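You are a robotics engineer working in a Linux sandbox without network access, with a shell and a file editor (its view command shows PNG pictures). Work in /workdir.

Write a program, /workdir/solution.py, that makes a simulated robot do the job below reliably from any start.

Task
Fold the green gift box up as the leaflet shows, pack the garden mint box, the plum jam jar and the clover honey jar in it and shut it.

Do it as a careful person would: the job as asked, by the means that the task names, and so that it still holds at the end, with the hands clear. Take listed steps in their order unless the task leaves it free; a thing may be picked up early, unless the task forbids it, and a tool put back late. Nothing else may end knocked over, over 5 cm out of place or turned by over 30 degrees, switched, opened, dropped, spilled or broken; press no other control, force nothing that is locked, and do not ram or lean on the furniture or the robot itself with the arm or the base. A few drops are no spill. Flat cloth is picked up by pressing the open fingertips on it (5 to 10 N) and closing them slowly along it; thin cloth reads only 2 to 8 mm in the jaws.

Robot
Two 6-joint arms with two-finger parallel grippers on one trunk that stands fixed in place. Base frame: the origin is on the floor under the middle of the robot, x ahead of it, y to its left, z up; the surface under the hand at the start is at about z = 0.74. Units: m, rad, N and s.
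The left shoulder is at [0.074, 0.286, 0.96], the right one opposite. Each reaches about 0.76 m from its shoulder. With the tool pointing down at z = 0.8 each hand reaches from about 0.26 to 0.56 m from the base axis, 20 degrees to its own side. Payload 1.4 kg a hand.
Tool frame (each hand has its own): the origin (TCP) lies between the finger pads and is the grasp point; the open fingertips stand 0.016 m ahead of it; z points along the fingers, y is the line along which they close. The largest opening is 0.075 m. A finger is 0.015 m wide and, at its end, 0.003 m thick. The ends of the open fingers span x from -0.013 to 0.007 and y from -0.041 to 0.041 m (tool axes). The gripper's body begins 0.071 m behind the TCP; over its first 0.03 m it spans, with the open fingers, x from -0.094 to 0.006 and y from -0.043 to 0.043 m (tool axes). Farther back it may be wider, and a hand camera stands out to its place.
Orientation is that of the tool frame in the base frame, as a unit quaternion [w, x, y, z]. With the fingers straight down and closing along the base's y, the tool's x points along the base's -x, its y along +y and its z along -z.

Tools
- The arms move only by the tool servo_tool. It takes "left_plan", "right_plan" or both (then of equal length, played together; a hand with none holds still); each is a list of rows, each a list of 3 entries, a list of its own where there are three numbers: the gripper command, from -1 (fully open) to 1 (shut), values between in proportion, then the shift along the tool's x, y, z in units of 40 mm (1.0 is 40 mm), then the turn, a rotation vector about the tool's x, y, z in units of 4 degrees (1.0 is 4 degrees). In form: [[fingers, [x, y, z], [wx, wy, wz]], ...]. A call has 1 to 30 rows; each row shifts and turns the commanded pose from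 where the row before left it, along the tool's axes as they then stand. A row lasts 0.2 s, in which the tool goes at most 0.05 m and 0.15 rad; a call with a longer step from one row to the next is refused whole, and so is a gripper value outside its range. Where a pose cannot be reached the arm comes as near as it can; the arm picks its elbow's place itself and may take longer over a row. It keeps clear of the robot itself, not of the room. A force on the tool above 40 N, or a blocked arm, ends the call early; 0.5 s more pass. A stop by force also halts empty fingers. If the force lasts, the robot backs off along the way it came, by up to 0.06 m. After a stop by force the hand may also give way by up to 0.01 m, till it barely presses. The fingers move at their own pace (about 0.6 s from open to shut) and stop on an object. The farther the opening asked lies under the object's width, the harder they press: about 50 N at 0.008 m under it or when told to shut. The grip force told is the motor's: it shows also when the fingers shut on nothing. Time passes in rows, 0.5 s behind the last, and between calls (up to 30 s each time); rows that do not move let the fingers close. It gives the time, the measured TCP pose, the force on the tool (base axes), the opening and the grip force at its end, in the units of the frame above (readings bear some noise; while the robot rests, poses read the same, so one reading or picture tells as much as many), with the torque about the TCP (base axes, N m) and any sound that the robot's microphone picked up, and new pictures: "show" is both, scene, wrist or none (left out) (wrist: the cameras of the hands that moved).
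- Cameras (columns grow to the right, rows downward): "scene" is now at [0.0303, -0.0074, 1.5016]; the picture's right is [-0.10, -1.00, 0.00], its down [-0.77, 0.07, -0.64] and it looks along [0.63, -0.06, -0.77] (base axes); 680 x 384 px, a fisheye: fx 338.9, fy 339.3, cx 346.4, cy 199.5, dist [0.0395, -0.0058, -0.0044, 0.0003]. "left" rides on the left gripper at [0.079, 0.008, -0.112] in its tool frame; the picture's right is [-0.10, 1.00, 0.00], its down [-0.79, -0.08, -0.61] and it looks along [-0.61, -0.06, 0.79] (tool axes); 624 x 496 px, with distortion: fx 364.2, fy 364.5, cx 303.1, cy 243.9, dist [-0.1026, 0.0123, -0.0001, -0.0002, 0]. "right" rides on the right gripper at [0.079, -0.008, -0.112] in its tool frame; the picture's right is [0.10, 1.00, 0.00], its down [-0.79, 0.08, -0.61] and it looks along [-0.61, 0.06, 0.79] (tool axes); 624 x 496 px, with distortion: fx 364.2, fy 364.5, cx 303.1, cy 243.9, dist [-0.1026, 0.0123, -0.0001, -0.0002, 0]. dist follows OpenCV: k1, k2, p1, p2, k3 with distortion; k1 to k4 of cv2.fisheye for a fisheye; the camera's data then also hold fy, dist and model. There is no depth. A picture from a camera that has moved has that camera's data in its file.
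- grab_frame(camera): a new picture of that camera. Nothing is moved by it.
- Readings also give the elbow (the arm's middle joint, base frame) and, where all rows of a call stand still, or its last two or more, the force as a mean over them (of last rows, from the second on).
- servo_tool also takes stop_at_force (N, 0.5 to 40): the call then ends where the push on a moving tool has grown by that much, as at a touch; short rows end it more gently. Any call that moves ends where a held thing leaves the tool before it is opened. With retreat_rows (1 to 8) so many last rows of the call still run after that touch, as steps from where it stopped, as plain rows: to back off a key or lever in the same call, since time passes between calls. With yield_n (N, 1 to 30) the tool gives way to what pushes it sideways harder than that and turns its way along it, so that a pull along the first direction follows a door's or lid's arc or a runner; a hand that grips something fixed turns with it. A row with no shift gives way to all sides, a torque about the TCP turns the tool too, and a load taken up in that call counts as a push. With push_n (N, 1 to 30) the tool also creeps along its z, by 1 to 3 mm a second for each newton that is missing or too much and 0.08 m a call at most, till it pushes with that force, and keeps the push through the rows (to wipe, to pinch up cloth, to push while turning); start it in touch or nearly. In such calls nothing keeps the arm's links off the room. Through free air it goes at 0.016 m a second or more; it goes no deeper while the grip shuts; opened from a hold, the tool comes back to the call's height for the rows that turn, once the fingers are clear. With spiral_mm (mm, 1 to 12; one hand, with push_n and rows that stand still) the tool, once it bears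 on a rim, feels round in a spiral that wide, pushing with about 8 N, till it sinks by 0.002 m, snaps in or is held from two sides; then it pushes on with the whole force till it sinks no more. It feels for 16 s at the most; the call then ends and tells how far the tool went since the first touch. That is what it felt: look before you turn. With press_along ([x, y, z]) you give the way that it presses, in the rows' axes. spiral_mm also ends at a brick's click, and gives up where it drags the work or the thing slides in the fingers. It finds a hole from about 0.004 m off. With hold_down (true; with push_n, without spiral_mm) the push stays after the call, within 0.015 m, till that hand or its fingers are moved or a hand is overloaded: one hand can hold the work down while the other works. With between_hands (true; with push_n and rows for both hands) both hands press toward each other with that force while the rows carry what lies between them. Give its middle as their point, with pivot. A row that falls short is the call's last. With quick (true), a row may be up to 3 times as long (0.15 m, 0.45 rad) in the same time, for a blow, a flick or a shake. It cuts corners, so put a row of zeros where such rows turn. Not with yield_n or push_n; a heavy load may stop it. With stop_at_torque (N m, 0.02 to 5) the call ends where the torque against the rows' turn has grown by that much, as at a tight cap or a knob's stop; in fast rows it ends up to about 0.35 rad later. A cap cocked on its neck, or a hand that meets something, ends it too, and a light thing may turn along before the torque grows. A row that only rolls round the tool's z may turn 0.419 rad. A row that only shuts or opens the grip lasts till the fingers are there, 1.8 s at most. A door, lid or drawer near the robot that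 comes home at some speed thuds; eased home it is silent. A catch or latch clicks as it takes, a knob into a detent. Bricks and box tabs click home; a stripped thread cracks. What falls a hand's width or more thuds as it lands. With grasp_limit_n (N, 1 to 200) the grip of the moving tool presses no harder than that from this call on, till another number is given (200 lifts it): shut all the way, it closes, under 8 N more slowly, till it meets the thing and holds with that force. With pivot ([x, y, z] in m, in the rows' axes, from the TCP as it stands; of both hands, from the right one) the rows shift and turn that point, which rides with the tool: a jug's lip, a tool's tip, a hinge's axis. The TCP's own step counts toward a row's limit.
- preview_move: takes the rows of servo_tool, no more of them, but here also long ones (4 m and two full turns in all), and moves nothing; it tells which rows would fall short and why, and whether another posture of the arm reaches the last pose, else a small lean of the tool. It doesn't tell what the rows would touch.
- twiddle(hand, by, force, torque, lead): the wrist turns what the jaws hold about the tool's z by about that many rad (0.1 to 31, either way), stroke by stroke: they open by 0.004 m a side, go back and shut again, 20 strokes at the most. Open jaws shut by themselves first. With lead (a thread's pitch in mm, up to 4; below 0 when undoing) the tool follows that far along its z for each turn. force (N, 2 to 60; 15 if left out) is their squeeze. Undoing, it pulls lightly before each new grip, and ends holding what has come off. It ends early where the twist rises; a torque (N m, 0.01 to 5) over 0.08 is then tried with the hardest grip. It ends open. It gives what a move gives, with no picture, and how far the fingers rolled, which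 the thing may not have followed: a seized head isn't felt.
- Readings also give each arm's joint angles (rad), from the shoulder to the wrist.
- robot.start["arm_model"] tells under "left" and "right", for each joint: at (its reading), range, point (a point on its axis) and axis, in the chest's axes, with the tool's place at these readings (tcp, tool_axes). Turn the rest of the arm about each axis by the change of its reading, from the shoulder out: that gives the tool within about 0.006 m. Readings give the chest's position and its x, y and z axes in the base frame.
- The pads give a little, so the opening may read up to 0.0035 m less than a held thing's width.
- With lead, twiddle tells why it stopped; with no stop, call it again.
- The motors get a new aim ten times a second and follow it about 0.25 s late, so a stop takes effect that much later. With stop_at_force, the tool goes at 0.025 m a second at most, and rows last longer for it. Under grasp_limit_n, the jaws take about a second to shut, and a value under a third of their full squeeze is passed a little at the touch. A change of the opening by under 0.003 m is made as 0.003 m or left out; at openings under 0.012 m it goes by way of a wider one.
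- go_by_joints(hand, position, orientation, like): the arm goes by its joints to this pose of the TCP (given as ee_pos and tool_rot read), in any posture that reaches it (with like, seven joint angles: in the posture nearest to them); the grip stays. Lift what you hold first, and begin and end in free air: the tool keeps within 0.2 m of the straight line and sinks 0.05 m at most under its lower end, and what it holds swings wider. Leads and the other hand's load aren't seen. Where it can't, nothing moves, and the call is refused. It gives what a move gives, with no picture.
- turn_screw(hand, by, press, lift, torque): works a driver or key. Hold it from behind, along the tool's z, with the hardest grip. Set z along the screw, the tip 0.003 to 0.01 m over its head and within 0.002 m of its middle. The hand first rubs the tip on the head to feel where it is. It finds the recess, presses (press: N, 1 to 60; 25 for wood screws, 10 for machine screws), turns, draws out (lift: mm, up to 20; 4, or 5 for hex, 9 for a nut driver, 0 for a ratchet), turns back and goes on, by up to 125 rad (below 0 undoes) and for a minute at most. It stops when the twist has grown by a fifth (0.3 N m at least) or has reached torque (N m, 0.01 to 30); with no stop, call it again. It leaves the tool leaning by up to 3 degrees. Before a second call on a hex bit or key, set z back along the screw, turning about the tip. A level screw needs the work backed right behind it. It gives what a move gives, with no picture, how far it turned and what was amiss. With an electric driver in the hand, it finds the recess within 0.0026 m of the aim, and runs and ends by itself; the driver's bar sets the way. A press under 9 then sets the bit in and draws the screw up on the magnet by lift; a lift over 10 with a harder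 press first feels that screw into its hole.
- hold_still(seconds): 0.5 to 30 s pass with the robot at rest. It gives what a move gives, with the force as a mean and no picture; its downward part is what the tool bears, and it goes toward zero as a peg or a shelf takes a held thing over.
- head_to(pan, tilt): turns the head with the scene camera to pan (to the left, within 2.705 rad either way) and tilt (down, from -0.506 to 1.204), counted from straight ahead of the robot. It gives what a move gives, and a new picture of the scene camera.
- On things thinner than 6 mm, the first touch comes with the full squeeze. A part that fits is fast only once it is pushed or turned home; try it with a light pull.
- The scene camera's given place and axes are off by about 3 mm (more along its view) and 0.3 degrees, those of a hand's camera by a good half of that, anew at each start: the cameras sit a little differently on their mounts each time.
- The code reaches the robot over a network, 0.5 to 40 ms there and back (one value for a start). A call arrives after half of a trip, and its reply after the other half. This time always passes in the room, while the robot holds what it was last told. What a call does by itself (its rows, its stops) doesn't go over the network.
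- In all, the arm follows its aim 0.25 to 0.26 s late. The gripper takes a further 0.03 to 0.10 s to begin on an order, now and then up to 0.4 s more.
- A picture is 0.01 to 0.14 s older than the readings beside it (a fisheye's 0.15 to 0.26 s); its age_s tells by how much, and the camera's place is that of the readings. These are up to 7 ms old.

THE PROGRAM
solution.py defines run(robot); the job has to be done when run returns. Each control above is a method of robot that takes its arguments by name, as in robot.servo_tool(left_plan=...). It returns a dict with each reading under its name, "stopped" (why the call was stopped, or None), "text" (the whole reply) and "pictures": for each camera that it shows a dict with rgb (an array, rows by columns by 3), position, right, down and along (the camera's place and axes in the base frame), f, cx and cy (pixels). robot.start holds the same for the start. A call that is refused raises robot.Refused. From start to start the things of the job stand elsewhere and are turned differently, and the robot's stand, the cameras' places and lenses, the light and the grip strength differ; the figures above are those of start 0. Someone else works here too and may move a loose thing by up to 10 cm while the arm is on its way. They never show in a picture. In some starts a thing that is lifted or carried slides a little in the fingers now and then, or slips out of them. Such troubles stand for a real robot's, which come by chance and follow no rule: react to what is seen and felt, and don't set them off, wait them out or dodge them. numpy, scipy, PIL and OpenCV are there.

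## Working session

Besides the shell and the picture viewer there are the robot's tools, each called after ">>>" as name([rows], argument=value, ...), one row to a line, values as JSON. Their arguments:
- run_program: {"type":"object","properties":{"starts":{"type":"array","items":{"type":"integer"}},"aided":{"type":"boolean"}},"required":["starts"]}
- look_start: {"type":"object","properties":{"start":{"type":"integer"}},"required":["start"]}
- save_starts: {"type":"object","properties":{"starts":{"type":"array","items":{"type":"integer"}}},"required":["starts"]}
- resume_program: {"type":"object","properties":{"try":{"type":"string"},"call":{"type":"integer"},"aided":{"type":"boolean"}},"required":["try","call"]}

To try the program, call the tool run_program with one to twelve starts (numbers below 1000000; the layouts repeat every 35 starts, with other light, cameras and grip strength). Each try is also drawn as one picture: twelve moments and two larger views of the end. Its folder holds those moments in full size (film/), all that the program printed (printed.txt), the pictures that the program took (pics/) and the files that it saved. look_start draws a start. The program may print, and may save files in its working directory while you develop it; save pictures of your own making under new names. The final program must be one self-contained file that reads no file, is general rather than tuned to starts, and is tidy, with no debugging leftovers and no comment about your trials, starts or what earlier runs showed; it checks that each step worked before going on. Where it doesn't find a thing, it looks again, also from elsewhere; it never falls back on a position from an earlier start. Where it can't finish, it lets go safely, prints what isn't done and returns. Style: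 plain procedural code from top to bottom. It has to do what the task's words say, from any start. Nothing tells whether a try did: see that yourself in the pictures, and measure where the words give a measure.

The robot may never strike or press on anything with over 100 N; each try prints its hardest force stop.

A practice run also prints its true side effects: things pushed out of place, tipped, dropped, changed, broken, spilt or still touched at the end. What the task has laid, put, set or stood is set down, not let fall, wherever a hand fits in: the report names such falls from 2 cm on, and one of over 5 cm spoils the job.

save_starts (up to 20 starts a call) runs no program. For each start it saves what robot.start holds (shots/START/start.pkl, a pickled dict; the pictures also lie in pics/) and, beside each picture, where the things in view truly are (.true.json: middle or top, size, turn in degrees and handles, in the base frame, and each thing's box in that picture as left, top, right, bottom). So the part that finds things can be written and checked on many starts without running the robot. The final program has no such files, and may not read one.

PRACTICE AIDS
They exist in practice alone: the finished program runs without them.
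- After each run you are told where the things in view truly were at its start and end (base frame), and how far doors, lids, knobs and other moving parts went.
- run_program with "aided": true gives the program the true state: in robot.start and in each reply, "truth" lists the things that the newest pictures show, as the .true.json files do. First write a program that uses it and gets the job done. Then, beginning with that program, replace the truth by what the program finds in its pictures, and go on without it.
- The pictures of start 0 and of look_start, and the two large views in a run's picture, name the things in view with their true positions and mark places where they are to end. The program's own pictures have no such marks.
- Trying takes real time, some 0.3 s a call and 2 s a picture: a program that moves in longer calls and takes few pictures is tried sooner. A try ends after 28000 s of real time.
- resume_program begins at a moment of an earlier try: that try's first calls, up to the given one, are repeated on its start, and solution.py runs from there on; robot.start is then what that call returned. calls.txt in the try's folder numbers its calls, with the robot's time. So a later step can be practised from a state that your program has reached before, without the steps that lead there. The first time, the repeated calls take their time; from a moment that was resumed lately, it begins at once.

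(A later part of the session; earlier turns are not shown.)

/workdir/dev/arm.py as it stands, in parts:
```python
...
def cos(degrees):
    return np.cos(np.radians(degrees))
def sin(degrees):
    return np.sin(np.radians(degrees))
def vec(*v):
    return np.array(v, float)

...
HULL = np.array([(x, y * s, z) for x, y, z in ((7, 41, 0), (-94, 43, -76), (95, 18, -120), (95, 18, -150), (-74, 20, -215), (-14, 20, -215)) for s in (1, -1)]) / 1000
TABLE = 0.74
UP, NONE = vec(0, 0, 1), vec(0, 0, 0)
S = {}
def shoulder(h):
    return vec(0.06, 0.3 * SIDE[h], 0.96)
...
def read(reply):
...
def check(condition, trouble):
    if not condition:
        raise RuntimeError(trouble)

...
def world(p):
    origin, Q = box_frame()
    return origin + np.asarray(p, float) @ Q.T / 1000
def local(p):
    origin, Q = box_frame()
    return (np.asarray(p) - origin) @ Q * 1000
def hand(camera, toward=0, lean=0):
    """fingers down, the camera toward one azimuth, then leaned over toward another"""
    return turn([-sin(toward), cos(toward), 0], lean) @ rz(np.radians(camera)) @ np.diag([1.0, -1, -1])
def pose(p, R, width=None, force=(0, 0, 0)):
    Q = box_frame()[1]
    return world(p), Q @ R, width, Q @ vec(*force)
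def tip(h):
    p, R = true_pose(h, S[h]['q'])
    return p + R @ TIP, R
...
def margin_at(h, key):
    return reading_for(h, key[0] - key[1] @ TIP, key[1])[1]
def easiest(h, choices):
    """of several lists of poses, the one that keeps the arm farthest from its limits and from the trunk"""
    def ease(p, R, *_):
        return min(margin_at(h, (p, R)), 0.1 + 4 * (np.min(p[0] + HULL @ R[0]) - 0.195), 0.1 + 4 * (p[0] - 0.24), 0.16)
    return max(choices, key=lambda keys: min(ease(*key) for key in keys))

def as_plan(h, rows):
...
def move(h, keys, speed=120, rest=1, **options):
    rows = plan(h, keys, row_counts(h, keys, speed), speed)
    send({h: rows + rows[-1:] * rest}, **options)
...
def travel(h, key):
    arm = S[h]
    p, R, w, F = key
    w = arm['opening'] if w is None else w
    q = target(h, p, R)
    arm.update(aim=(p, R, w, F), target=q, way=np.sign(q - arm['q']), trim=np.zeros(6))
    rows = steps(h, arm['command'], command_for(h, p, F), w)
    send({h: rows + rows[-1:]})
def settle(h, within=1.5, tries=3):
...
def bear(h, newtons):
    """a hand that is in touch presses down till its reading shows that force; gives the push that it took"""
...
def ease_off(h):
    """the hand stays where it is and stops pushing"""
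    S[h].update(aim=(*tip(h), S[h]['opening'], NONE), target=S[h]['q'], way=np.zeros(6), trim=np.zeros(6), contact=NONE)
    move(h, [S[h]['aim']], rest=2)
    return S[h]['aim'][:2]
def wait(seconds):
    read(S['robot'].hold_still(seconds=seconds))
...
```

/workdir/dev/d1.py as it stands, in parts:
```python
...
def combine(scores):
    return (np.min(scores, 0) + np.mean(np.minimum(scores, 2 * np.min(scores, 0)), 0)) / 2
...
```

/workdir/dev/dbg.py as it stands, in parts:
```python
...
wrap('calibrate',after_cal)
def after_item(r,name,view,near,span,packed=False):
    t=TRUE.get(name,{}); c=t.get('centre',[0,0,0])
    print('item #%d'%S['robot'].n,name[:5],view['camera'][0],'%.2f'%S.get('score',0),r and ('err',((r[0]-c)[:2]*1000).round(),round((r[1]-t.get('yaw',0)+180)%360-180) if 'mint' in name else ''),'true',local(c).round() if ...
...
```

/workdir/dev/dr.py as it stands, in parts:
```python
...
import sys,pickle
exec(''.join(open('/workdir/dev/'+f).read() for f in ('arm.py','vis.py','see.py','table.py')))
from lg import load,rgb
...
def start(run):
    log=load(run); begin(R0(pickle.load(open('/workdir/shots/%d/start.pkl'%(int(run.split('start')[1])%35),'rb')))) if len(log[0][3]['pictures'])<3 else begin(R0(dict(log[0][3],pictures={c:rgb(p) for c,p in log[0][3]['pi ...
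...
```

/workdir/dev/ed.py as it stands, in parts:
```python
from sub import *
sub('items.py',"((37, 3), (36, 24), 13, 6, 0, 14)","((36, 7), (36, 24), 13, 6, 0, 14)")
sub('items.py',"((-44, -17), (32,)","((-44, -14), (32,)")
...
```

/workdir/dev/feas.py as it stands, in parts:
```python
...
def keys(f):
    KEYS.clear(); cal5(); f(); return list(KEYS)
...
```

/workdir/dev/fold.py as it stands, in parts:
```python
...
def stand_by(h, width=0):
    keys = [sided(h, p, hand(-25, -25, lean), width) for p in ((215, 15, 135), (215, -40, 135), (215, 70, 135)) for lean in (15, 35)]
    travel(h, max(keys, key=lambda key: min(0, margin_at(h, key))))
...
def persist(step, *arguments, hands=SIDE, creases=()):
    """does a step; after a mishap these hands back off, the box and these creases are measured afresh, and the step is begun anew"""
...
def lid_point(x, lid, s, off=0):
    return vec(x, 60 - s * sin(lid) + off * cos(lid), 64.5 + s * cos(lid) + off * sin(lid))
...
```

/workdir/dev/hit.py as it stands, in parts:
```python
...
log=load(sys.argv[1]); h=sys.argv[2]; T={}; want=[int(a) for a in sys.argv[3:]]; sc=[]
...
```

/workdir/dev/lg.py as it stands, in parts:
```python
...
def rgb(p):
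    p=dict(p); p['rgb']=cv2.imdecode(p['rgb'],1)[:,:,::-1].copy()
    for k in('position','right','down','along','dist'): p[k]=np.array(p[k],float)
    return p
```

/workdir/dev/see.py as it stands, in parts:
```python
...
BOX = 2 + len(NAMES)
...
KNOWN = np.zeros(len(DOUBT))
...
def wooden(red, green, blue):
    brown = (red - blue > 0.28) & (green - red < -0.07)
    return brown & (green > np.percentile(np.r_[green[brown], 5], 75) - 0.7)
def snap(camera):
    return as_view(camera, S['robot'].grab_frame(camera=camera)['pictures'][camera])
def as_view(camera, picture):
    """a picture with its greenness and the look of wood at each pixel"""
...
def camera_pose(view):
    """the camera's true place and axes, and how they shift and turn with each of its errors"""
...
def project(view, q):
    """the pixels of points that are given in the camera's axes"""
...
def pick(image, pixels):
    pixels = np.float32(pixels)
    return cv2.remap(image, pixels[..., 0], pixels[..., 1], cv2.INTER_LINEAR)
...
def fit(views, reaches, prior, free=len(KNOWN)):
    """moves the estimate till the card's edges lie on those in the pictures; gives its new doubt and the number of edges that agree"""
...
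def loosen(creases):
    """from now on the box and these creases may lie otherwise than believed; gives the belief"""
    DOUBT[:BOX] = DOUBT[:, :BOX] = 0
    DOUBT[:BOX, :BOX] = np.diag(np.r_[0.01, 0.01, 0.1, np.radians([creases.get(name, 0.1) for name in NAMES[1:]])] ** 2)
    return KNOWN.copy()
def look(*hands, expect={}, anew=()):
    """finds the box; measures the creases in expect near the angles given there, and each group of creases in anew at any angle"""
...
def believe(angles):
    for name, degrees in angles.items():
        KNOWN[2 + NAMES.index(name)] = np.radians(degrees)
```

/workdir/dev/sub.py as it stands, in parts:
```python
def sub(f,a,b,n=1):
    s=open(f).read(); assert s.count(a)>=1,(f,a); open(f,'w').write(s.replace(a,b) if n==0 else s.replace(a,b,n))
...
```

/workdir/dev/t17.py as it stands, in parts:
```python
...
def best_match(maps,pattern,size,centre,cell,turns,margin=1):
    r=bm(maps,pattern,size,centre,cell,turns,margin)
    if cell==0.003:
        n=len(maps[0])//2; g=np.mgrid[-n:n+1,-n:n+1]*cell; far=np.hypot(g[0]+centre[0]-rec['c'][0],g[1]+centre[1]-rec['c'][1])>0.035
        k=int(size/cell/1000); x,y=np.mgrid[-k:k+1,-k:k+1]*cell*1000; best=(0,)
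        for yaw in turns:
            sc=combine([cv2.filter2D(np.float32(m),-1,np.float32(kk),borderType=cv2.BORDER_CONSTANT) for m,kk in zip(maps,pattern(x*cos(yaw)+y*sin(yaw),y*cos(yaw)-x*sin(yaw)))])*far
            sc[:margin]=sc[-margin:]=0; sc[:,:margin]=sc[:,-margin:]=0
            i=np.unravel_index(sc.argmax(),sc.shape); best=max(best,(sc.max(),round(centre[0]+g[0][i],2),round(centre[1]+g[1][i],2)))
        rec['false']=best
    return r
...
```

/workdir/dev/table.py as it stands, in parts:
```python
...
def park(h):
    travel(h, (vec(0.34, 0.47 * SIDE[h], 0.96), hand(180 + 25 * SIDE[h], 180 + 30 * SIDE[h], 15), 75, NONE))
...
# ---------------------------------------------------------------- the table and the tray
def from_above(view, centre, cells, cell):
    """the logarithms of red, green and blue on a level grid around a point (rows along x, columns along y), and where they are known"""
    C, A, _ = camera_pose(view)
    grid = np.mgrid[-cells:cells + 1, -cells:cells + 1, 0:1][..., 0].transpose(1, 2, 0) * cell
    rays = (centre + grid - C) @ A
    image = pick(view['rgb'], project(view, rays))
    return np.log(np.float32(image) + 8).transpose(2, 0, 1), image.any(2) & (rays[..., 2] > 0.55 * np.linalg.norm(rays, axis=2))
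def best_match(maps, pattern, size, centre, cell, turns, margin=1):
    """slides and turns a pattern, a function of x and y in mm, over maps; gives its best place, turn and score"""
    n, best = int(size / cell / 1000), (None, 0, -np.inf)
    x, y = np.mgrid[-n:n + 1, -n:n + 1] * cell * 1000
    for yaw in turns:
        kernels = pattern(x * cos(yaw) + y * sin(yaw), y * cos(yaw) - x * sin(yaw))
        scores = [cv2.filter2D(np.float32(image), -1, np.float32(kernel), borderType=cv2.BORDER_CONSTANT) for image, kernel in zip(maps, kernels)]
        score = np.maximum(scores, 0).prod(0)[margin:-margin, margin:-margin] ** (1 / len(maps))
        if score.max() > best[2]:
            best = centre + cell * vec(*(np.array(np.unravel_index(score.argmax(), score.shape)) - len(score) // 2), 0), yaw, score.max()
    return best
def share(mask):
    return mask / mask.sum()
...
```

```bash
cd /workdir/dev && cat sub.py && python3 - <<'E'
from sub import *
sub('arm.py','''def easiest(h, choices):
    """of several lists of poses, the one that keeps the arm farthest from its limits and from the trunk"""
    def ease(p, R, *_):
        return min(margin_at(h, (p, R)), 0.1 + 4 * (np.min(p[0] + HULL @ R[0]) - 0.195), 0.1 + 4 * (p[0] - 0.24), 0.16)
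    return max(choices, key=lambda keys: min(ease(*key) for key in keys))
''','''def ease(h, keys):
    """how far these poses keep the arm from its limits and from the trunk; 0.16 is far enough"""
    return min(min(margin_at(h, (p, R)), 0.1 + 4 * (np.min(p[0] + HULL @ R[0]) - 0.195), 0.1 + 4 * (p[0] - 0.24), 0.16) for p, R, *_ in keys)
def easiest(h, choices):
    return max(choices, key=lambda keys: ease(h, keys))
''')
sub('table.py','''def from_above(view, centre, cells, cell):
    """the logarithms of red, green and blue on a level grid around a point (rows along x, columns along y), and where they are known"""
    C, A, _ = camera_pose(view)
    grid = np.mgrid[-cells:cells + 1, -cells:cells + 1, 0:1][..., 0].transpose(1, 2, 0) * cell
    rays = (centre + grid - C) @ A
''','''def level_grid(centre, cells, cell):
    return centre + np.mgrid[-cells:cells + 1, -cells:cells + 1, 0:1][..., 0].transpose(1, 2, 0) * cell
def from_above(view, centre, cells, cell):
    """the logarithms of red, green and blue on a level grid around a point (rows along x, columns along y), and where they are known"""
    C, A, _ = camera_pose(view)
    rays = (level_grid(centre, cells, cell) - C) @ A
''')
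sub('table.py','''        score = np.maximum(scores, 0).prod(0)[margin:-margin, margin:-margin] ** (1 / len(maps))
''','''        least = np.min(scores, 0)
        score = (least + np.minimum(scores, 2 * least).mean(0))[margin:-margin, margin:-margin] / 2
''')
open('items.py','w').write('''
# ---------------------------------------------------------------- finding the gifts
def ramp(values, low, high):
    return np.clip((values - low) / (high - low), 0, 1)
def lid_pattern(x, y):
    """a disc that stands out on each of four sides"""
    r = np.hypot(x, y)
    lid = (share(r < 21) + share((r > 15) & (r < 21))) / 2
    return [lid - share((r > 23) & (r < 31) & (x * cos(a) + y * sin(a) > 0.6 * r)) for a in range(0, 360, 90)]
def mint_pattern(x, y):
    """a leaf on one half of the top, and the other half brighter and white"""
    leaf, top = np.hypot(x - 18, y + 2.5), (np.abs(x) < 35) & (np.abs(y) < 22.5)
    white, around = top & (x < 0), (np.abs(x + 17.5) < 23) & (np.abs(y) < 28)
    return [share(leaf < 9) - share(top & (leaf > 14) & (leaf < 26)), share(white) - (share(around & ~white) + share(top & ~white)) / 2, share(white)]
def mint_looks(green, yellow, light):
    leaf = ramp(2 * green + yellow, 0.1, 0.6) * ramp(green, 0.15, 0.28) * ramp(light, 0.42, 0.32)
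    return [2 * leaf, 5 * np.clip(light, 0.05, 0.6), (yellow < -0.05) * (np.abs(green - 0.2) < 0.15)]
def plum_looks(green, yellow, light):
    return [ramp(-green - yellow, 0.15, 0.65) * (green < -0.05)] * 4
def honey_looks(green, yellow, light):
    return [ramp(light + yellow - green, -0.22, 0.4) * ramp(green, -0.1, -0.03)] * 4
# height at which it is sought (mm), its looks from how much greener, yellower and lighter than the table a place is, pattern, turns, least score
LOOKS = {'garden mint box': (26, mint_looks, mint_pattern, range(0, 360, 8), 0.5),
         'plum jam jar': (34, plum_looks, lid_pattern, [0], 0.3),
         'clover honey jar': (34, honey_looks, lid_pattern, [0], 0.17)}
def find_item(name, view, near=vec(0.45, -0.18), span=0.3, packed=False):
    """gives the place of the item's foot and its turn, or None"""
    height, looks, pattern, turns, least = LOOKS[name]
    if not view['wood'].any():
        return None
    centre, wood = vec(*near[:2], TABLE + 0.004 + height / 1000), np.log(np.median(view['rgb'][view['wood'] > 0], 0) + 8)
    for cell in (0.003, 0.001):
        cells = int((span + 0.045) / cell)
        colours, known = from_above(view, centre, cells, cell)
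        red, green, blue = colours - wood[:, None, None]
        card = cv2.dilate(cv2.erode(np.uint8(green - red > 0.4), np.ones([int(0.024 / cell)] * 2)), np.ones([int(0.03 / cell)] * 2))
        known &= (np.maximum(red, green) > -0.7) & (green - red < 0.55) & (card == 0)
        known &= (np.abs(local(level_grid(centre, cells, cell))[..., :2]) < [104, 66]).all(2) == packed
        maps = [image * known for image in looks(green - red, green - blue, green)]
        centre, yaw, score = best_match(maps, pattern, 54, centre, cell, turns, int(0.045 / cell))
        span, turns = 0.006, np.arange(yaw - 8, yaw + 9, 2) if len(turns) > 1 else turns
    S['score'] = score #DEV
    return (centre - UP * height / 1000, yaw) if score > max(least, 0.35 * packed) else None

# ---------------------------------------------------------------- packing the gifts
# place in the box, leans of the hand that the box allows, fingertips above the foot and beyond the middle, nudge toward the back wall (mm), squeeze
GRASPS = {'garden mint box': ((36, 7), (36, 24), 13, 6, 0, 14),
          'plum jam jar': ((-17, 22), (50,), 24, 7, 18, 30),
          'clover honey jar': ((-44, -12), (32,), 22, 5, 0, 30)}
def azimuths_at(p):
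    """the ways that the right hand's camera may face at this place, the easiest first"""
    return np.degrees(np.arctan2(*(shoulder('right') - p)[1::-1])) + np.array(sorted(range(-120, 121, 15), key=abs))
def clear_of_box(p, R):
    hull = local(p + HULL @ R.T)[:, :2]
    return (np.abs(hull) > [125, 90]).any(1).all() and (np.abs(hull - [115, 55]) > 40).any(1).all()
def grasp_for(name, foot, yaw):
    """for taking the item: the fingertips' place, the hand's orientation, azimuth and lean, and how far beyond the middle it grips"""
    (_, y), leans, up, farthest, _, _ = GRASPS[name]
    choices = []
    for lean in (*leans, 12, 0, -12, -24):
        clear_of_lid = 50 - 92 * cos(lean) + 66 * sin(lean)
        beyond = min(farthest, clear_of_lid - y) if lean in leans else 0
        for azimuth in (yaw, yaw + 180) if name == 'garden mint box' else azimuths_at(foot):
            p, R = foot + vec(-cos(azimuth) * beyond, -sin(azimuth) * beyond, up) / 1000, hand(azimuth, azimuth, lean)
            if clear_of_box(p, R):
                choices.append([(p, R, azimuth, lean, beyond), (p + UP * 0.06, R)])
    check(choices, 'the %s stands too near the box' % name)
    return max(choices, key=lambda keys: ease('right', keys) + 0.04 * (keys[0][3] in leans))[0]
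def look_closely(name, foot, yaw):
    """the right hand's camera looks for the item around that place"""
    azimuth = grasp_for(name, foot, yaw)[2]
    turns = [hand(azimuth, azimuth, lean) for lean in (10, 20, 30, 40, 50, 0, -12)]
    travel('right', easiest('right', [[(foot + UP * 0.034 - R[:, 2] * 0.09 + UP * 0.03 * abs(R[2, 0]), R, 75, NONE)] for R in turns])[0])
    return find_item(name, snap('right'), foot, 0.1)
def seek(name):
    """finds the item outside the box from the head, also turned aside, and then from near by"""
    for pan in (-0.1, -0.7, 0.3):
        park('right')
        read(S['robot'].head_to(pan=pan, tilt=1.0))
        wait(0.5)
        found = find_item(name, snap('scene'))
        read(S['robot'].head_to(pan=0.1, tilt=1.0))
        for _ in range(3):
            before, found = found, found and look_closely(name, *found)
            if found and np.linalg.norm(found[0] - before[0]) < 0.017:
                return (found[0] + before[0]) / 2, found[1]
    return None
def free_spot(height, lean):
    """a pose over the bare table at which the hand can set its item down and take it up again leaning more"""
    centre = vec(0.4, -0.2, TABLE)
    room = cv2.distanceTransform(np.uint8(wooden(*from_above(snap('scene'), centre, 60, 0.004)[0])), cv2.DIST_L2, 3) * 0.004
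    inner = np.s_[40:81:4, 20:93:4]
    spots = level_grid(centre, 60, 0.004)[inner][room[inner] > 0.058]
    choices = [[(p + UP * (height + lift), hand(azimuth, azimuth, degrees)) for lift, degrees in ((0, lean), (0.06, lean), (0, 30))]
               for p in sorted(spots, key=lambda p: np.linalg.norm(p - centre)) for azimuth in azimuths_at(p)[::2]]
    choices = [keys for keys in choices if all(clear_of_box(*key) for key in keys)]
    check(choices, 'there is no free spot on the table')
    return easiest('right', choices)[0]
def set_down(p, R, nudge=NONE):
    """lowers the held item till it stands; tells whether the fingertips came down to that place"""
    h = 'right'
    move(h, [(p + UP * 0.047, R, 0, NONE)], speed=90)
    settle(h)
    move(h, [(p + UP * 0.014, R, 0, NONE), (p + UP * 0.011 + nudge, R, 0, NONE), (p + nudge, R, 0, -3 * UP)], speed=40, rest=2)
    if S[h]['force'][2] < 3:
        bear(h, 6)
    return tip(h)[0][2] - p[2] < 0.017
def release_item():
    h = 'right'
    p, R = ease_off(h)
    move(h, [(p, R, S[h]['width'] + 9, NONE)], rest=2, grasp_limit_n=200)
    move(h, [(p + UP * height - R[:, 2] * [back, back, 0], R, None, NONE) for height, back in ((0.028, 0.008), (0.088, 0.025))])
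def move_item(name, foot, yaw):
    """stands the item in the box, or on a free spot if the hand had to take it otherwise than the box allows; tells whether it is in the box"""
    h, ((x, y), leans, _, _, nudge, squeeze) = 'right', GRASPS[name]
    p, R, _, lean, beyond = grasp_for(name, foot, yaw)
    move(h, [(p + UP * 0.04, R, 70, NONE)])
    settle(h)
    move(h, [(p, R, 70, NONE)], speed=60)
    settle(h)
    check(np.linalg.norm(tip(h)[0] - p) < 0.012, 'something is in the way at the %s' % name)
    move(h, [(p, R, 0, NONE)], rest=5, grasp_limit_n=squeeze)
    check(35 < S[h]['width'] < 53, 'the %s is not in the hand' % name)
    p, y = tip(h)[0], y + beyond
    def over(x, y, height):
        return pose((x, y, (p[2] - foot[2]) * 1000 + 2 + height), hand(-90, -90, lean), 0)
    def bring(*keys):
        move(h, keys, speed=110)
        check(S[h]['width'] > 30, 'the %s has slipped out' % name)
    try:
        bring((p + UP * 0.055, R, 0, NONE))
        if lean in leans:
            bring(over(155, -15, 85), over(x, y - 4, 85))
            stands = any(set_down(*over(x, y + shift, 0)[:2], world((0, nudge, 0)) - world(NONE)) for shift in (0, -7, 7))
        else:
            spot, turned = free_spot(p[2] - foot[2], lean)
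            bring((spot + UP * 0.065, turned, 0, NONE))
            stands = set_down(spot, turned)
        check(stands, 'the %s finds no room' % name)
    except RuntimeError:
        if S[h]['width'] > 30:
            here, turned = ease_off(h)
            move(h, [(vec(*here[:2], p[2] + 0.09), turned, 0, NONE), (p + UP * 0.09, R, 0, NONE)])
            set_down(p, R)
            release_item()
        raise
    release_item()
    if lean in leans:
        move(h, [over(170, -20, 90)[:2] + (None, NONE)])
    return lean in leans
def pack(name):
    set_in = False
    for _ in range(3):
        look()
        found = not set_in and seek(name)
        if not found:
            break
        look()
        set_in = move_item(name, *found)
    park('right')
    view = look()[0]
    check(find_item(name, view, world(NONE), 0.075, packed=True) or set_in and not find_item(name, view), 'the %s is not in the box' % name)
def pack_all():
    park('left')
    for name in GRASPS:
        persist(pack, name, hands=['right'])
    stand_by('left')
''')
sub('dbg.py','def after_item(r,name,view,near,span,packed=False):','def after_item(r,name,view,near=0,span=0,packed=False):')
s=open('t17.py').read().replace("sc=combine([","sc=(lambda q:(np.min(q,0)+np.minimum(q,2*np.min(q,0)).mean(0))/2)([");open('t17.py','w').write(s)
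E
python3 t17.py - garden plum clover | sed -E "s/np.float[0-9]*//g; s/[()']//g" | grep -v -E "false|close"
```

```text
def sub(f,a,b,n=1):
    s=open(f).read(); assert s.count(a)>=1,(f,a); open(f,'w').write(s.replace(a,b) if n==0 else s.replace(a,b,n))
def between(f,a,b,new):
    s=open(f).read(); i=s.index(a); j=s.index(b,i+1) if b else len(s); open(f,'w').write(s[:i]+new+s[j:])
garden mint box 108 least 0.5
 bad [082_22#1395r, 0.05, 999, None, s10r, 0.97, 19, 110, s29s, 0.52, 29, 111, s6r, 0.77, 41, 109]
 low [082_22#1395r, 0.05, s29s, 0.52, s17s, 0.63, 086_22#796r, 0.67, 082_24#53r, 0.7, s7s, 0.74]
plum jam jar 123 least 0.3
 bad [s16r, 0.81, 31, -115, s24r, 0.83, 42, 82, s25r, 0.6, 31, 124, s33s, 0.0, 999, None, s8r, 0.0, 999, None]
 low [s8r, 0.0, s33s, 0.0, s25r, 0.6, s0r, 0.64, 086__1#819s, 0.64, 086__1#780s, 0.64]
clover honey jar 145 least 0.17
 bad [077_11#750sP, 0.2, 999, None, 086_22#796r, 0.31, 79, -127, s24r, 0.05, 999, None]
 low [s24r, 0.05, 077_11#750sP, 0.2, s7s, 0.25, 078_30#664r, 0.26, 078_30#635r, 0.28, 086_22#796r, 0.31]
slide_trayright [6.5 1.9] [1.2 3.9]
seekscene [1.9 0.3] [3. 3.]
packscene [ 0.2 -1.5] [2.9 2.1]
```

```bash
cd /workdir/dev && ./mk tidy left 086_start22 086_start1; grep -n -B6 -A3 "Trying again, as a place" ../runs/086_start28/out.txt | cut -c1-170; grep -n -B12 -A3 "Trying again, as the front" ../runs/086_start28/out.txt | grep -E "L #|T #|Trying" | cut -c1-170;  grep "raise_front" ../runs/086_start{1,22,28}/out.txt | grep -E "  T|L #" | cut -c12-160
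```

```text
resume 086_start22 723
resume 086_start1 772
589-L #990 grip_tuck:4 412 169 -89 err 1 2 0 316/5,74/44 lid -4(-1) tuck 61(64) | rfe=90 ri=94 rt=85 ro=90 F=90 rbe=90 B=89 lfe=90 rw=93 lo=90 lt=88 li=92 lbe=90 lw=88 tu
590-   m #991 grip_tuck:6  r [ 95.8  25.7 204.8] err [ 1. -2.  1.] F [ 1. -3.  0.] w 32.3 0.1
591-   m #993 grip_tuck:7 settled r [ 92.8  28.7 203.9] err [-2.  1. -0.] F [-0.  0. -2.] w 32.3 0.0
592-   m #994 grip_tuck:8  r [ 46.   46.7 187.8] err [ 1. -1. -4.] F [ 2. -2.  0.] w 32.3 0.0
593-   m #996 grip_tuck:9 settled r [ 44.9  47.4 191.5] err [-0. -0. -0.] F [ 0. -1. -2.] w 32.3 0.1
594-   m #997 grip_tuck:10  r [ 44.5  47.7 192.2] err [-0.  0.  1.] F [ 1. -1. -1.] w 2.4 34.1
595:Trying again, as a place is out of the right arm's reach
596-   m #998 ease_off:3  l [-212.    12.   135.1] err [ 1.  1. -0.] F [-0.  1.  0.] w 0.0 42.4
597-   m #999 withdraw:4  l [-212.    12.   135.1] err [ 1.  1. -0.] F [-0.  1.  0.] w 0.0 42.1
598-   m #1000 withdraw:9  l [-216.6    6.9  168.6] err [ 3. -1. -0.] F [ 0. -1. -2.] w 0.0 42.2
212-L #375 raise_front:21 407 149 -83 err -4 2 -0 115/6,71/0 F 74(73) lfe -1(0) rfe 2(0) | ri=26 F=73 rbe=87 li=26 lbe=87 lw=19
213-L #378 raise_front:10 407 149 -83 err -4 2 -0 100/12,73/0  | ri=26 F=73 rbe=87 li=26 lbe=87 lw=19
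220-  T #390 raise_front:18 ([0.411, 0.147, 0.741], -83.0, 0) ri=26 F=73 rbe=87 li=26 lbe=87 lw=19
223-L #394 raise_front:21 409 150 -83 err -2 4 0 155/0,74/0 F 67(66) lfe 0(0) rfe 4(0) | ri=26 F=66 rbe=87 li=26 lbe=87 lw=19
224:Trying again, as the front wall does not stay up
_start1/out.txt:L #432 raise_front:10 351 156 -87 err -0 0 0 131/0,26/4  | F=36 ri=24 rbe=87 lw=19 lbe=87 li=26
_start1/out.txt:  T #449 raise_front:18 ([0.355, 0.155, 0.741], -85.0, 0) F=147 rfe=-28 lfe=-28 ri=24 rbe=87 lw=19 lbe=87 li=26
_start1/out.txt:L #454 raise_front:21 355 155 -85 err 0 -0 0 127/0,26/5 F 88(88) lfe -12(-13) rfe -9(-13) | F=88 rfe=-13 lfe=-13 ri=24 rbe=87 lw=19 l
_start22/out.txt:L #398 raise_front:10 368 149 -93 err 2 5 0 136/0,69/0  | F=39 ri=24 rbe=87 li=21 lbe=87 lw=20
_start22/out.txt:  T #418 raise_front:18 ([0.371, 0.142, 0.741], -90.0, 0) F=145 rfe=-26 ri=24 rbe=87 lfe=-26 li=21 lbe=87 lw=20
_start22/out.txt:L #423 raise_front:21 374 147 -90 err 3 5 0 160/0,73/7 F 86(86) lfe -10(-12) rfe -8(-12) | F=86 rfe=-12 ri=24 rbe=87 lfe=-12 li=21 l
_start28/out.txt:L #362 raise_front:10 400 151 -86 err -4 3 -0 120/0,43/1  | ri=26 F=32 rbe=87 li=26 lbe=87 lw=19
_start28/out.txt:  T #371 raise_front:18 ([0.411, 0.147, 0.741], -83.0, 0) ri=26 F=122 rbe=87 li=26 lbe=87 lw=19
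_start28/out.txt:L #375 raise_front:21 407 149 -83 err -4 2 -0 115/6,71/0 F 74(73) lfe -1(0) rfe 2(0) | ri=26 F=73 rbe=87 li=26 lbe=87 lw=19
_start28/out.txt:L #378 raise_front:10 407 149 -83 err -4 2 -0 100/12,73/0  | ri=26 F=73 rbe=87 li=26 lbe=87 lw=19
_start28/out.txt:  T #390 raise_front:18 ([0.411, 0.147, 0.741], -83.0, 0) ri=26 F=73 rbe=87 li=26 lbe=87 lw=19
_start28/out.txt:L #394 raise_front:21 409 150 -83 err -2 4 0 155/0,74/0 F 67(66) lfe 0(0) rfe 4(0) | ri=26 F=66 rbe=87 li=26 lbe=87 lw=19
_start28/out.txt:L #427 raise_front:10 409 150 -83 err -2 4 0 143/5,71/0  | ri=26 F=66 rbe=87 li=26 lbe=87 lw=19
_start28/out.txt:  T #438 raise_front:18 ([0.412, 0.146, 0.741], -82.0, 0) rfe=-30 ri=26 F=147 rbe=87 lfe=-30 li=26 lbe=87 lw=19
_start28/out.txt:L #442 raise_front:21 410 149 -83 err -2 3 -1 233/0,53/7 F 87(88) lfe -15(-14) rfe -14(-14) | rfe=-14 ri=26 F=88 rbe=87 lfe=-14 li=2
```

>>> resume_program(try="086_start1", call=772, aided=true)

```text
start 1: the program ran to its end; ended at 1349 s after 414 calls; force stops 0; side effects: none; picture: runs/087_start1/film.png
truly, at the start (base frame, m): green gift box middle [0.317, 0.13, 0.741], turned -52.0 degrees; garden mint box middle [0.27, -0.373, 0.758], turned 156.0 degrees; green gift box inside top [0.32, 0.132, 0.743], turned -52.0 degrees; plum jam jar middle [0.336, -0.221, 0.764], turned 156.0 degrees; clover honey jar middle [0.303, -0.297, 0.764], turned 156.0 degrees; preserves tray middle [0.302, -0.298, 0.745], turned 156.0 degrees; green gift box front wall middle [0.246, 0.074, 0.741], turned to 0.0 degrees (shut 90.0, open 0.0); green gift box right front ear middle [0.321, -0.021, 0.741], turned to -0.0 degrees (shut 90.0, open 0.0); green gift box right outer wall middle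 [0.397, 0.028, 0.741], turned to -0.0 degrees (shut 90.0, open 0.0); green gift box right wall top middle [0.419, 0.0, 0.741], turned to 0.0 degrees (shut 90.0, open 0.0); green gift box left front ear middle [0.172, 0.17, 0.741], turned to -0.0 degrees (shut 90.0, open 0.0); green gift box right inner wall middle [0.44, -0.027, 0.741], turned to 0.0 degrees (shut 90.0, open 0.0); green gift box back wall middle [0.388, 0.186, 0.741], turned to -0.0 degrees (shut 90.0, open 0.0); green gift box right back ear middle [0.462, 0.09, 0.741], turned to 0.0 degrees (shut 90.0, open 0.0); green gift box left outer wall middle [0.236, 0.232, 0.741], turned to -0.0 degrees (shut 90.0, open 0.0); green gift box left wall top middle [0.215, 0.259, 0.741], turned to -0.0 degrees (shut 90.0, open 0.0)
truly, at the end (base frame, m): green gift box middle [0.404, 0.17, 0.741], turned -90.0 degrees; green gift box right wall top middle [0.404, 0.075, 0.805], turned to 86.8 degrees (shut 90.0, open 0.0); green gift box right outer wall middle [0.404, 0.072, 0.773], turned to 89.6 degrees (shut 90.0, open 0.0); green gift box right lid wing middle [0.405, 0.083, 0.779], turned to 89.9 degrees (shut 90.0, open 0.0); green gift box lid middle [0.404, 0.17, 0.802], turned to 91.2 degrees (shut 90.0, open 0.0); green gift box back wall middle [0.462, 0.171, 0.773], turned to 91.1 degrees (shut 90.0, open 0.0); green gift box tuck flap middle [0.347, 0.17, 0.772], turned to 88.4 degrees (shut 90.0, open 0.0); green gift box left wall top middle [0.403, 0.266, 0.805], turned to 88.2 degrees (shut 90.0, open 0.0); green gift box front wall middle [0.344, 0.17, 0.773], turned to 89.2 degrees (shut 90.0, open 0.0); green gift box left outer wall middle [0.403, 0.269, 0.773], turned to 89.6 degrees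 (shut 90.0, open 0.0); green gift box left lid wing middle [0.404, 0.257, 0.779], turned to 89.9 degrees (shut 90.0, open 0.0); green gift box left inner wall middle [0.403, 0.262, 0.774], turned to 91.1 degrees (shut 90.0, open 0.0); preserves tray middle [0.302, -0.298, 0.745], turned 156.0 degrees; box leaflet middle [0.775, 0.096, 0.873], turned -79.0 degrees
truly, parts that move: green gift box front wall turns from 90 (shut) to 0 (open) degrees: 0 at the start, 0 to 147.2 on the way, 89.2 at the end; green gift box right front ear turns from 90 (shut) to 0 (open) degrees: -0 at the start, -28.5 to 156 on the way, 89.5 at the end; green gift box right outer wall turns from 90 (shut) to 0 (open) degrees: -0 at the start, -0 to 90.5 on the way, 89.6 at the end; green gift box right wall top turns from 90 (shut) to 0 (open) degrees: 0 at the start, -0.8 to 89.6 on the way, 86.8 at the end; green gift box left front ear turns from 90 (shut) to 0 (open) degrees: -0 at the start, -28.5 to 154.9 on the way, 89.5 at the end; green gift box right inner wall turns from 90 (shut) to 0 (open) degrees: 0 at the start, 0 to 139.6 on the way, 92.5 at the end; green gift box back wall turns from 90 (shut) to 0 (open) degrees: -0 at the start, -0 to 91.3 on the way, 91.1 at the end; green gift box right back ear turns from 90 (shut) to 0 (open) degrees: 0 at the start, 0 to 149 on the way, 89.5 at the end
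RuntimeError: the lid is not shut
```

```bash
cd /workdir/dev && W=150 ./lk 086_start28 352 392 . | cut -c1-140; W=150 ./lk 086_start28 428 438 . | cut -c1-140
```

```text
L #354 hold_base:3 399 148 -86 err -5 0 -0 196/0,101/8 | ri=26 F=32 rbe=87 li=26 lbe=87 lw=19
 m #355 hold_base:4 l [-81.9 30.4 14.1] err [-3 -2 -2] F [-1 1 1] w 0.0 42.1
 m #356 hold_base:5 settled l [-77.9 32.8 16] err [1 1 0] F [0 -0 -2] w 0.0 42.3
 m #357 hold_base:6 l [-78.8 31.5 8] err [0 -0 5] F [-2 -3 9] w 0.0 42.5
 m #358 hold_base:7 l [-80.3 30.4 6.5] err [-1 -2 3] F [-1 -1 16] w 0.0 41.9
 m #359 hold_base:7 l [-80.2 26.4 3.6] err [-1 -6 1] F [-1 -2 27] w 0.0 42.3
 m #359 hold_base:7 bear 28 l [-80.2 26.4 3.6] err [-1 -6 1] F [-1 -2 27] w 0.0 42.3
L #362 raise_front:10 400 151 -86 err -4 3 -0 120/0,43/1 | ri=26 F=32 rbe=87 li=26 lbe=87 lw=19
 m #363 raise_front:11 r [-18.4 -88.5 17.2] err [1 -5 -7] F [0 0 2] w 74.5 0.0
 m #366 raise_front:12 settled r [-20 -83.8 23.5] err [-1 -1 -1] F [2 -3 0] w 74.5 0.1
 m #367 brace:3 l [-77.2 21.8 0.7] err [-1 -8 -2] F [-1 0 30] w 0.0 42.5
 m #368 raise_front:14 r [-16.2 -43.2 50.6] err [3 -5 -9] F [-2 -3 -1] w 60.5 1.5
 m #369 raise_front:15 r [-8.8 -25.8 29] err [10 -18 -11] F [11 -14 19] w 29.6 16.2
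 m #369 raise_front:16 settled r [-8.8 -25.8 29] err [10 -18 -11] F [11 -14 19] w 29.6 16.2
 T #371 raise_front:18 ([0.411, 0.147, 0.741], -83.0, 0) ri=26 F=122 rbe=87 li=26 lbe=87 lw=19
 m #372 brace:3 l [-77.3 25.3 2.1] err [-1 -5 -1] F [-2 -3 29] w 0.0 42.2
 m #373 raise_front:20 r [-18.8 -47.6 119.9] err [0 3 -0] F [1 0 -2] w 59.8 0.0
L #375 raise_front:21 407 149 -83 err -4 2 -0 115/6,71/0 F 74(73) lfe -1(0) rfe 2(0) | ri=26 F=73 rbe=87 li=26 lbe=87 lw=19
L #378 raise_front:10 407 149 -83 err -4 2 -0 100/12,73/0 | ri=26 F=73 rbe=87 li=26 lbe=87 lw=19
 m #379 raise_front:11 r [-17.2 -56.5 51.3] err [2 -3 -6] F [-0 0 1] w 69.0 0.1
 m #382 raise_front:12 settled r [-18 -51.2 56.6] err [1 2 -0] F [0 -1 -3] w 69.0 0.1
 m #383 brace:3 l [-78.5 20.8 0.8] err [-1 -7 -2] F [-1 -1 29] w 0.0 42.0
 m #384 raise_front:14 r [-15.8 -29.5 65.9] err [3 9 6] F [-0 -2 -1] w 60.2 0.5
 m #385 raise_front:15 r [11.5 0.7 8.3] err [31 7 -27] F [2 -4 7] w 24.8 0.1
 m #388 raise_front:16 settled r [-13.2 -3.7 30.6] err [6 3 -5] F [0 -1 -2] w 25.2 0.1
 T #390 raise_front:18 ([0.411, 0.147, 0.741], -83.0, 0) ri=26 F=73 rbe=87 li=26 lbe=87 lw=19
 m #391 brace:3 l [-78.6 23.6 2.4] err [-1 -4 -1] F [-1 -3 28] w 0.0 42.1
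 m #392 raise_front:20 r [-18.9 -48.1 118.8] err [0 3 -1] F [-0 0 -2] w 59.5 0.0
 m #428 raise_front:11 r [-17.4 -60.5 46] err [2 -3 -8] F [0 1 2] w 74.5 0.1
 m #430 raise_front:12 settled r [-19.7 -56.9 53.1] err [-1 1 -0] F [-2 2 -1] w 74.5 0.1
 m #431 brace:3 l [-77 23.3 2.3] err [-1 -7 -1] F [-2 -2 27] w 0.0 41.4
 m #432 raise_front:14 r [-10.6 -31.7 58.5] err [9 7 -2] F [-1 -3 -2] w 60.5 1.1
 m #433 raise_front:15 r [-3.3 1.5 37.1] err [16 10 -3] F [6 -9 13] w 27.2 0.1
 m #436 raise_front:16 settled r [-8.3 0.5 37.7] err [11 8 -2] F [8 -4 6] w 27.2 0.1
 T #438 raise_front:18 ([0.412, 0.146, 0.741], -82.0, 0) rfe=-30 ri=26 F=147 rbe=87 lfe=-30 li=26 lbe=87 lw=19
```

```bash
cd /workdir/dev; grep -E "^item|Trying|STOP|shut_lid:[0-9]+ [0-9]|persist:18" ../runs/087_start1/out.txt | cut -c1-130
```

```text
item #8 garde s 0.95 ('err', array([-2., -1.]), -4) true [0.27, -0.373, 0.758] 0
item #12 garde r 0.99 ('err', array([-3.,  5.]), -2) true [0.27, -0.373, 0.758] 0
item #35 garde s 1.00 ('err', array([-2., -3.]), -3) true [0.478, -0.197, 0.753] 0
item #39 garde r 1.15 ('err', array([-1., -2.]), -3) true [0.478, -0.197, 0.753] 0
item #61 garde s 0.98 ('err', array([-3., -1.]), -2) true [36.  9. 16.] 0
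item #67 plum  s 0.70 ('err', array([-1., -1.]), '') true [0.336, -0.221, 0.764] 0
item #71 plum  r 0.89 ('err', array([0., 1.]), '') true [0.336, -0.221, 0.764] 0
item #103 plum  s 0.87 ('err', array([-0., -1.]), '') true [-16.  32.  22.] 0
item #109 clove s 0.41 ('err', array([ 2., -5.]), '') true [0.303, -0.297, 0.764] 0
item #113 clove r 0.76 ('err', array([ 1., -1.]), '') true [0.303, -0.297, 0.764] 0
item #154 clove s 0.65 ('err', array([-1., -3.]), '') true [-43. -18.  22.] 0
L #344 shut_lid:21 406 170 -90 err 2 0 -0 218/21,40/16 lid 29(91) | F=89 rfe=90 ro=90 rt=87 lfe=90 ri=92 B=91 rbe=90 lo=90 lt=88 l
Trying again, as the lid is not shut
L #365 persist:18 405 171 -90 err 1 1 0 267/8,96/19,113/6 lid 90(91) tuck 87(88) | F=89 rfe=90 ro=90 rt=87 lfe=90 ri=92 B=91 rbe=9
L #368 shut_lid:12 407 171 -89 err 3 1 1 209/9,20/2  | F=89 rfe=90 ro=90 rt=87 lfe=90 ri=92 B=91 rbe=90 lo=90 lt=88 lw=90 lbe=90 l
L #379 shut_lid:21 406 170 -90 err 2 0 0 221/21,40/18 lid 28(91) | F=89 rfe=90 ro=90 rt=87 lfe=90 ri=92 B=91 rbe=90 lo=90 lt=88 lw
Trying again, as the lid is not shut
L #400 persist:18 406 171 -90 err 2 1 0 263/7,96/21,126/6 lid 91(91) tuck 87(88) | F=89 rfe=90 ro=90 rt=87 lfe=90 ri=92 B=91 rbe=9
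L #403 shut_lid:12 407 171 -89 err 3 1 1 206/10,22/1  | F=89 rfe=90 ro=90 rt=87 lfe=90 ri=92 B=91 rbe=90 lo=90 lt=88 lw=90 lbe=90 
L #414 shut_lid:21 406 170 -90 err 2 0 0 222/22,34/14 lid 28(91) | F=89 rfe=90 ro=90 rt=87 lfe=90 ri=92 B=91 rbe=90 lo=90 lt=88 lw
```

```bash
cd /workdir/dev && sed -n 30,60p dr.py; python3 dr.py 087_start1 343 344 363 364 365
```

```text
        if '_' in a: log=start(a); continue
        n=int(a); nxt=next((e for e in log[n:] if e[1]!='grab_frame'),log[-1]); KNOWN[:]=nxt[3]['known']
        for c,p in log[n][3]['pictures'].items():
            v=as_view(c,rgb(p)); im=draw(v,size=int(os.environ.get('SZ',500))) if not os.environ.get('RAW') else (v['rgb'][::-1,::-1,::-1] if c!='scene' else cv2.resize(v['rgb'][40:334,130:500,::-1],(624,496),interpolation=cv2.INTER_CUBIC)).copy()
            cv2.putText(im,'%s %s'%(a,c),(4,16),0,0.55,(0,255,255),1); ims.append(im)
    sheet(ims,int(os.environ.get('N',3)))
```

View /workdir/dev/t.jpg

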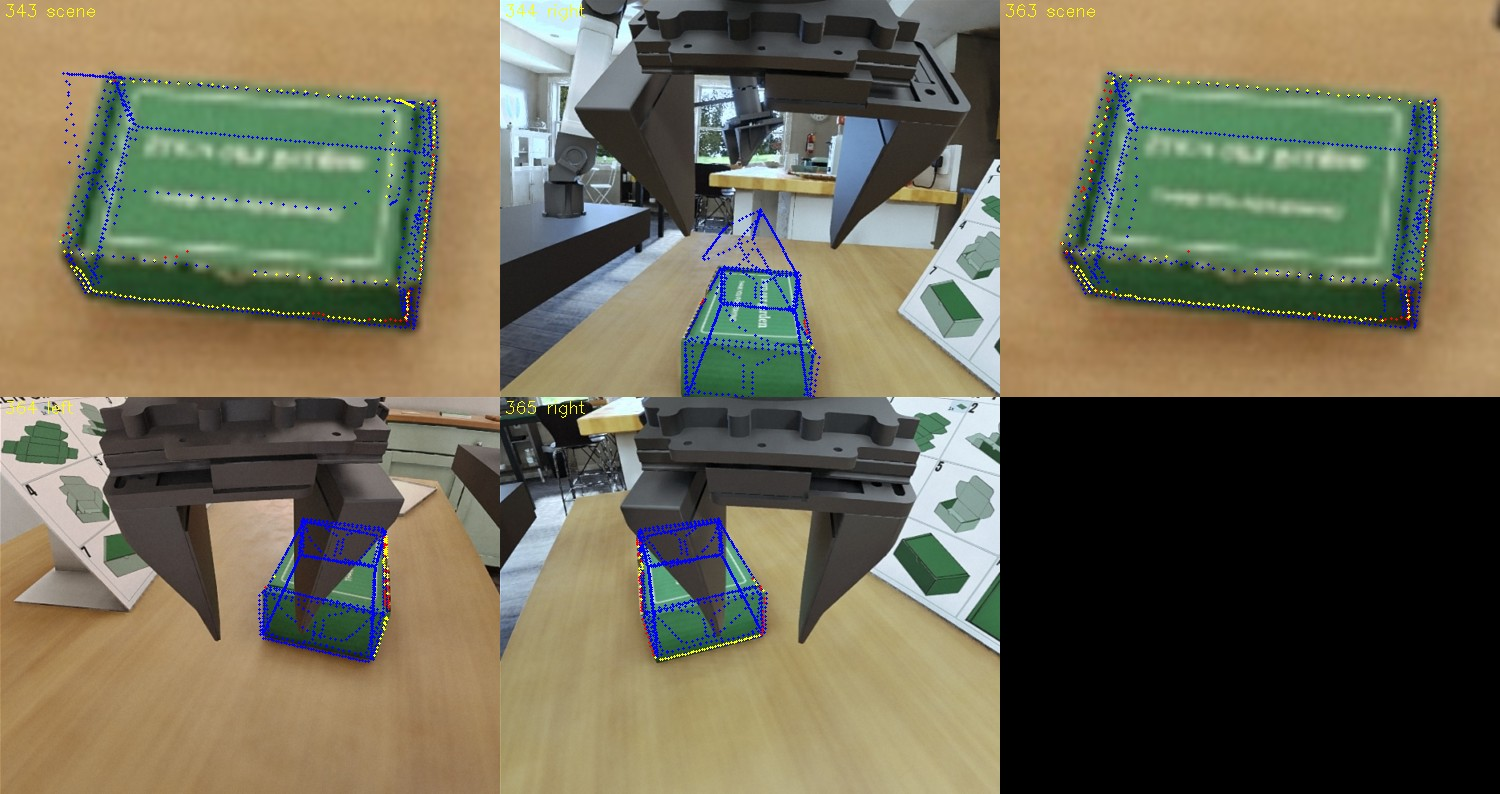

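```bash
cd /workdir/dev && grep -E "^L.*shut_lid:2[0-9]" ../runs/08[4-7]*/out.txt | cut -c9-100; cat > t22.py <<'E'
import sys
from dr import *
exec(open('fold.py').read())
for a in sys.argv[1:]:
    if '_' in a: log=start(a); continue
    n=int(a); KNOWN[:]=next((e for e in log[n:] if e[1]!='grab_frame'),log[-1])[3]['known'] if n<len(log)-1 else log[n][3]['known']
    believe({'lid':90,'tuck':88}); views=[as_view(c,rgb(log[k][3]['pictures'][c])) for k,c in((n-1,'scene'),(n,'right'))]; S['bent']={'back','lid','tuck'}
    fit(views,(8,5,3,2),loosen({}),BOX); view=views[1]; C,A,_=camera_pose(view)
    pts=world([[lid_point(-80,d,s) for s in range(85,111,5)] for d in range(90,0,-3)])
    print(a,local(C).round(),np.median(pick(view['green'],project(view,(pts-C)@A)),1).round(1))
E
python3 t22.py 087_start1 344 379 086_start28 $(grep -E "^L.*shut_lid:21" ../runs/086_start28/out.txt | sed -E 's/L #([0-9]+).*/\1/') 085_start22 $(grep -E "^L.*shut_lid:2[0-9]" ../runs/085_start22/out.txt | sed -E 's/L #([0-9]+).*/\1/')
```

```text
084_start22/out.txt:L #102 shut_lid:20 423 173 -85 err 4 4 -0 278/0,52/42,149/5 lid 93(78) t
085_start22/out.txt:L #109 shut_lid:21 422 172 -87 err 5 6 -0 296/6,155/9 lid 75(78) | F=90 
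085_start22/out.txt:L #144 shut_lid:21 422 172 -87 err 5 6 -0 295/6,157/14 lid 76(78) | F=90
085_start22/out.txt:L #179 shut_lid:21 422 172 -87 err 5 6 -0 297/6,157/14 lid 76(78) | F=90
086_start28/out.txt:L #1084 shut_lid:21 414 175 -87 err -1 3 0 288/7,175/18 lid 88(91) | rfe
087_start1/out.txt:L #344 shut_lid:21 406 170 -90 err 2 0 -0 218/21,40/16 lid 29(91) | F=89 
087_start1/out.txt:L #379 shut_lid:21 406 170 -90 err 2 0 0 221/21,40/18 lid 28(91) | F=89 r
087_start1/out.txt:L #414 shut_lid:21 406 170 -90 err 2 0 0 222/22,34/14 lid 28(91) | F=89 r
344 [333.   7. 227.] [ 0.5  0.5  0.  -0.  -0.  -0.  -0.  -0.  -0.  -0.  -0.1 -0.   0.   0.1  0.1  0.1  0.   0.   0.   0.   0.   0.   0.1  0.1  0.1  0.1  0.1  0.1  0.1  0.1]
379 [334.   4. 236.] [ 0.5  0.5  0.  -0.  -0.  -0.  -0.  -0.  -0.  -0.  -0.1 -0.1 -0.   0.   0.1  0.1  0.1  0.1  0.   0.   0.   0.   0.1  0.1  0.1  0.1  0.1  0.1  0.1  0.1]
1084 [331.   9. 227.] [ 0.2  0.5  0.  -0.2 -0.2 -0.2 -0.2 -0.2 -0.2 -0.2 -0.1 -0.1 -0.2 -0.1 -0.1 -0.2 -0.2 -0.1 -0.1 -0.1 -0.1 -0.1 -0.1 -0.1 -0.2 -0.1 -0.1 -0.1 -0.1 -0.1]
109 [331.   3. 232.] [ 0.4  0.4  0.4  0.2 -0.1 -0.2 -0.2 -0.2 -0.2 -0.2 -0.2 -0.2 -0.2 -0.2 -0.2 -0.2 -0.2 -0.1 -0.2 -0.2 -0.2 -0.2 -0.2 -0.2 -0.2 -0.1 -0.1 -0.1 -0.1 -0.1]
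144 [328.   7. 229.] [ 0.4  0.4  0.4  0.2 -0.1 -0.2 -0.2 -0.2 -0.2 -0.2 -0.2 -0.2 -0.2 -0.2 -0.2 -0.2 -0.2 -0.1 -0.1 -0.1 -0.1 -0.1 -0.2 -0.2 -0.2 -0.2 -0.1 -0.1 -0.1 -0.1]
179 [332.   8. 228.] [ 0.4  0.4  0.4  0.2 -0.1 -0.2 -0.2 -0.2 -0.2 -0.2 -0.2 -0.2 -0.2 -0.2 -0.2 -0.2 -0.1 -0.1 -0.1 -0.1 -0.1 -0.2 -0.2 -0.2 -0.2 -0.2 -0.1 -0.1 -0.1 -0.1]
```

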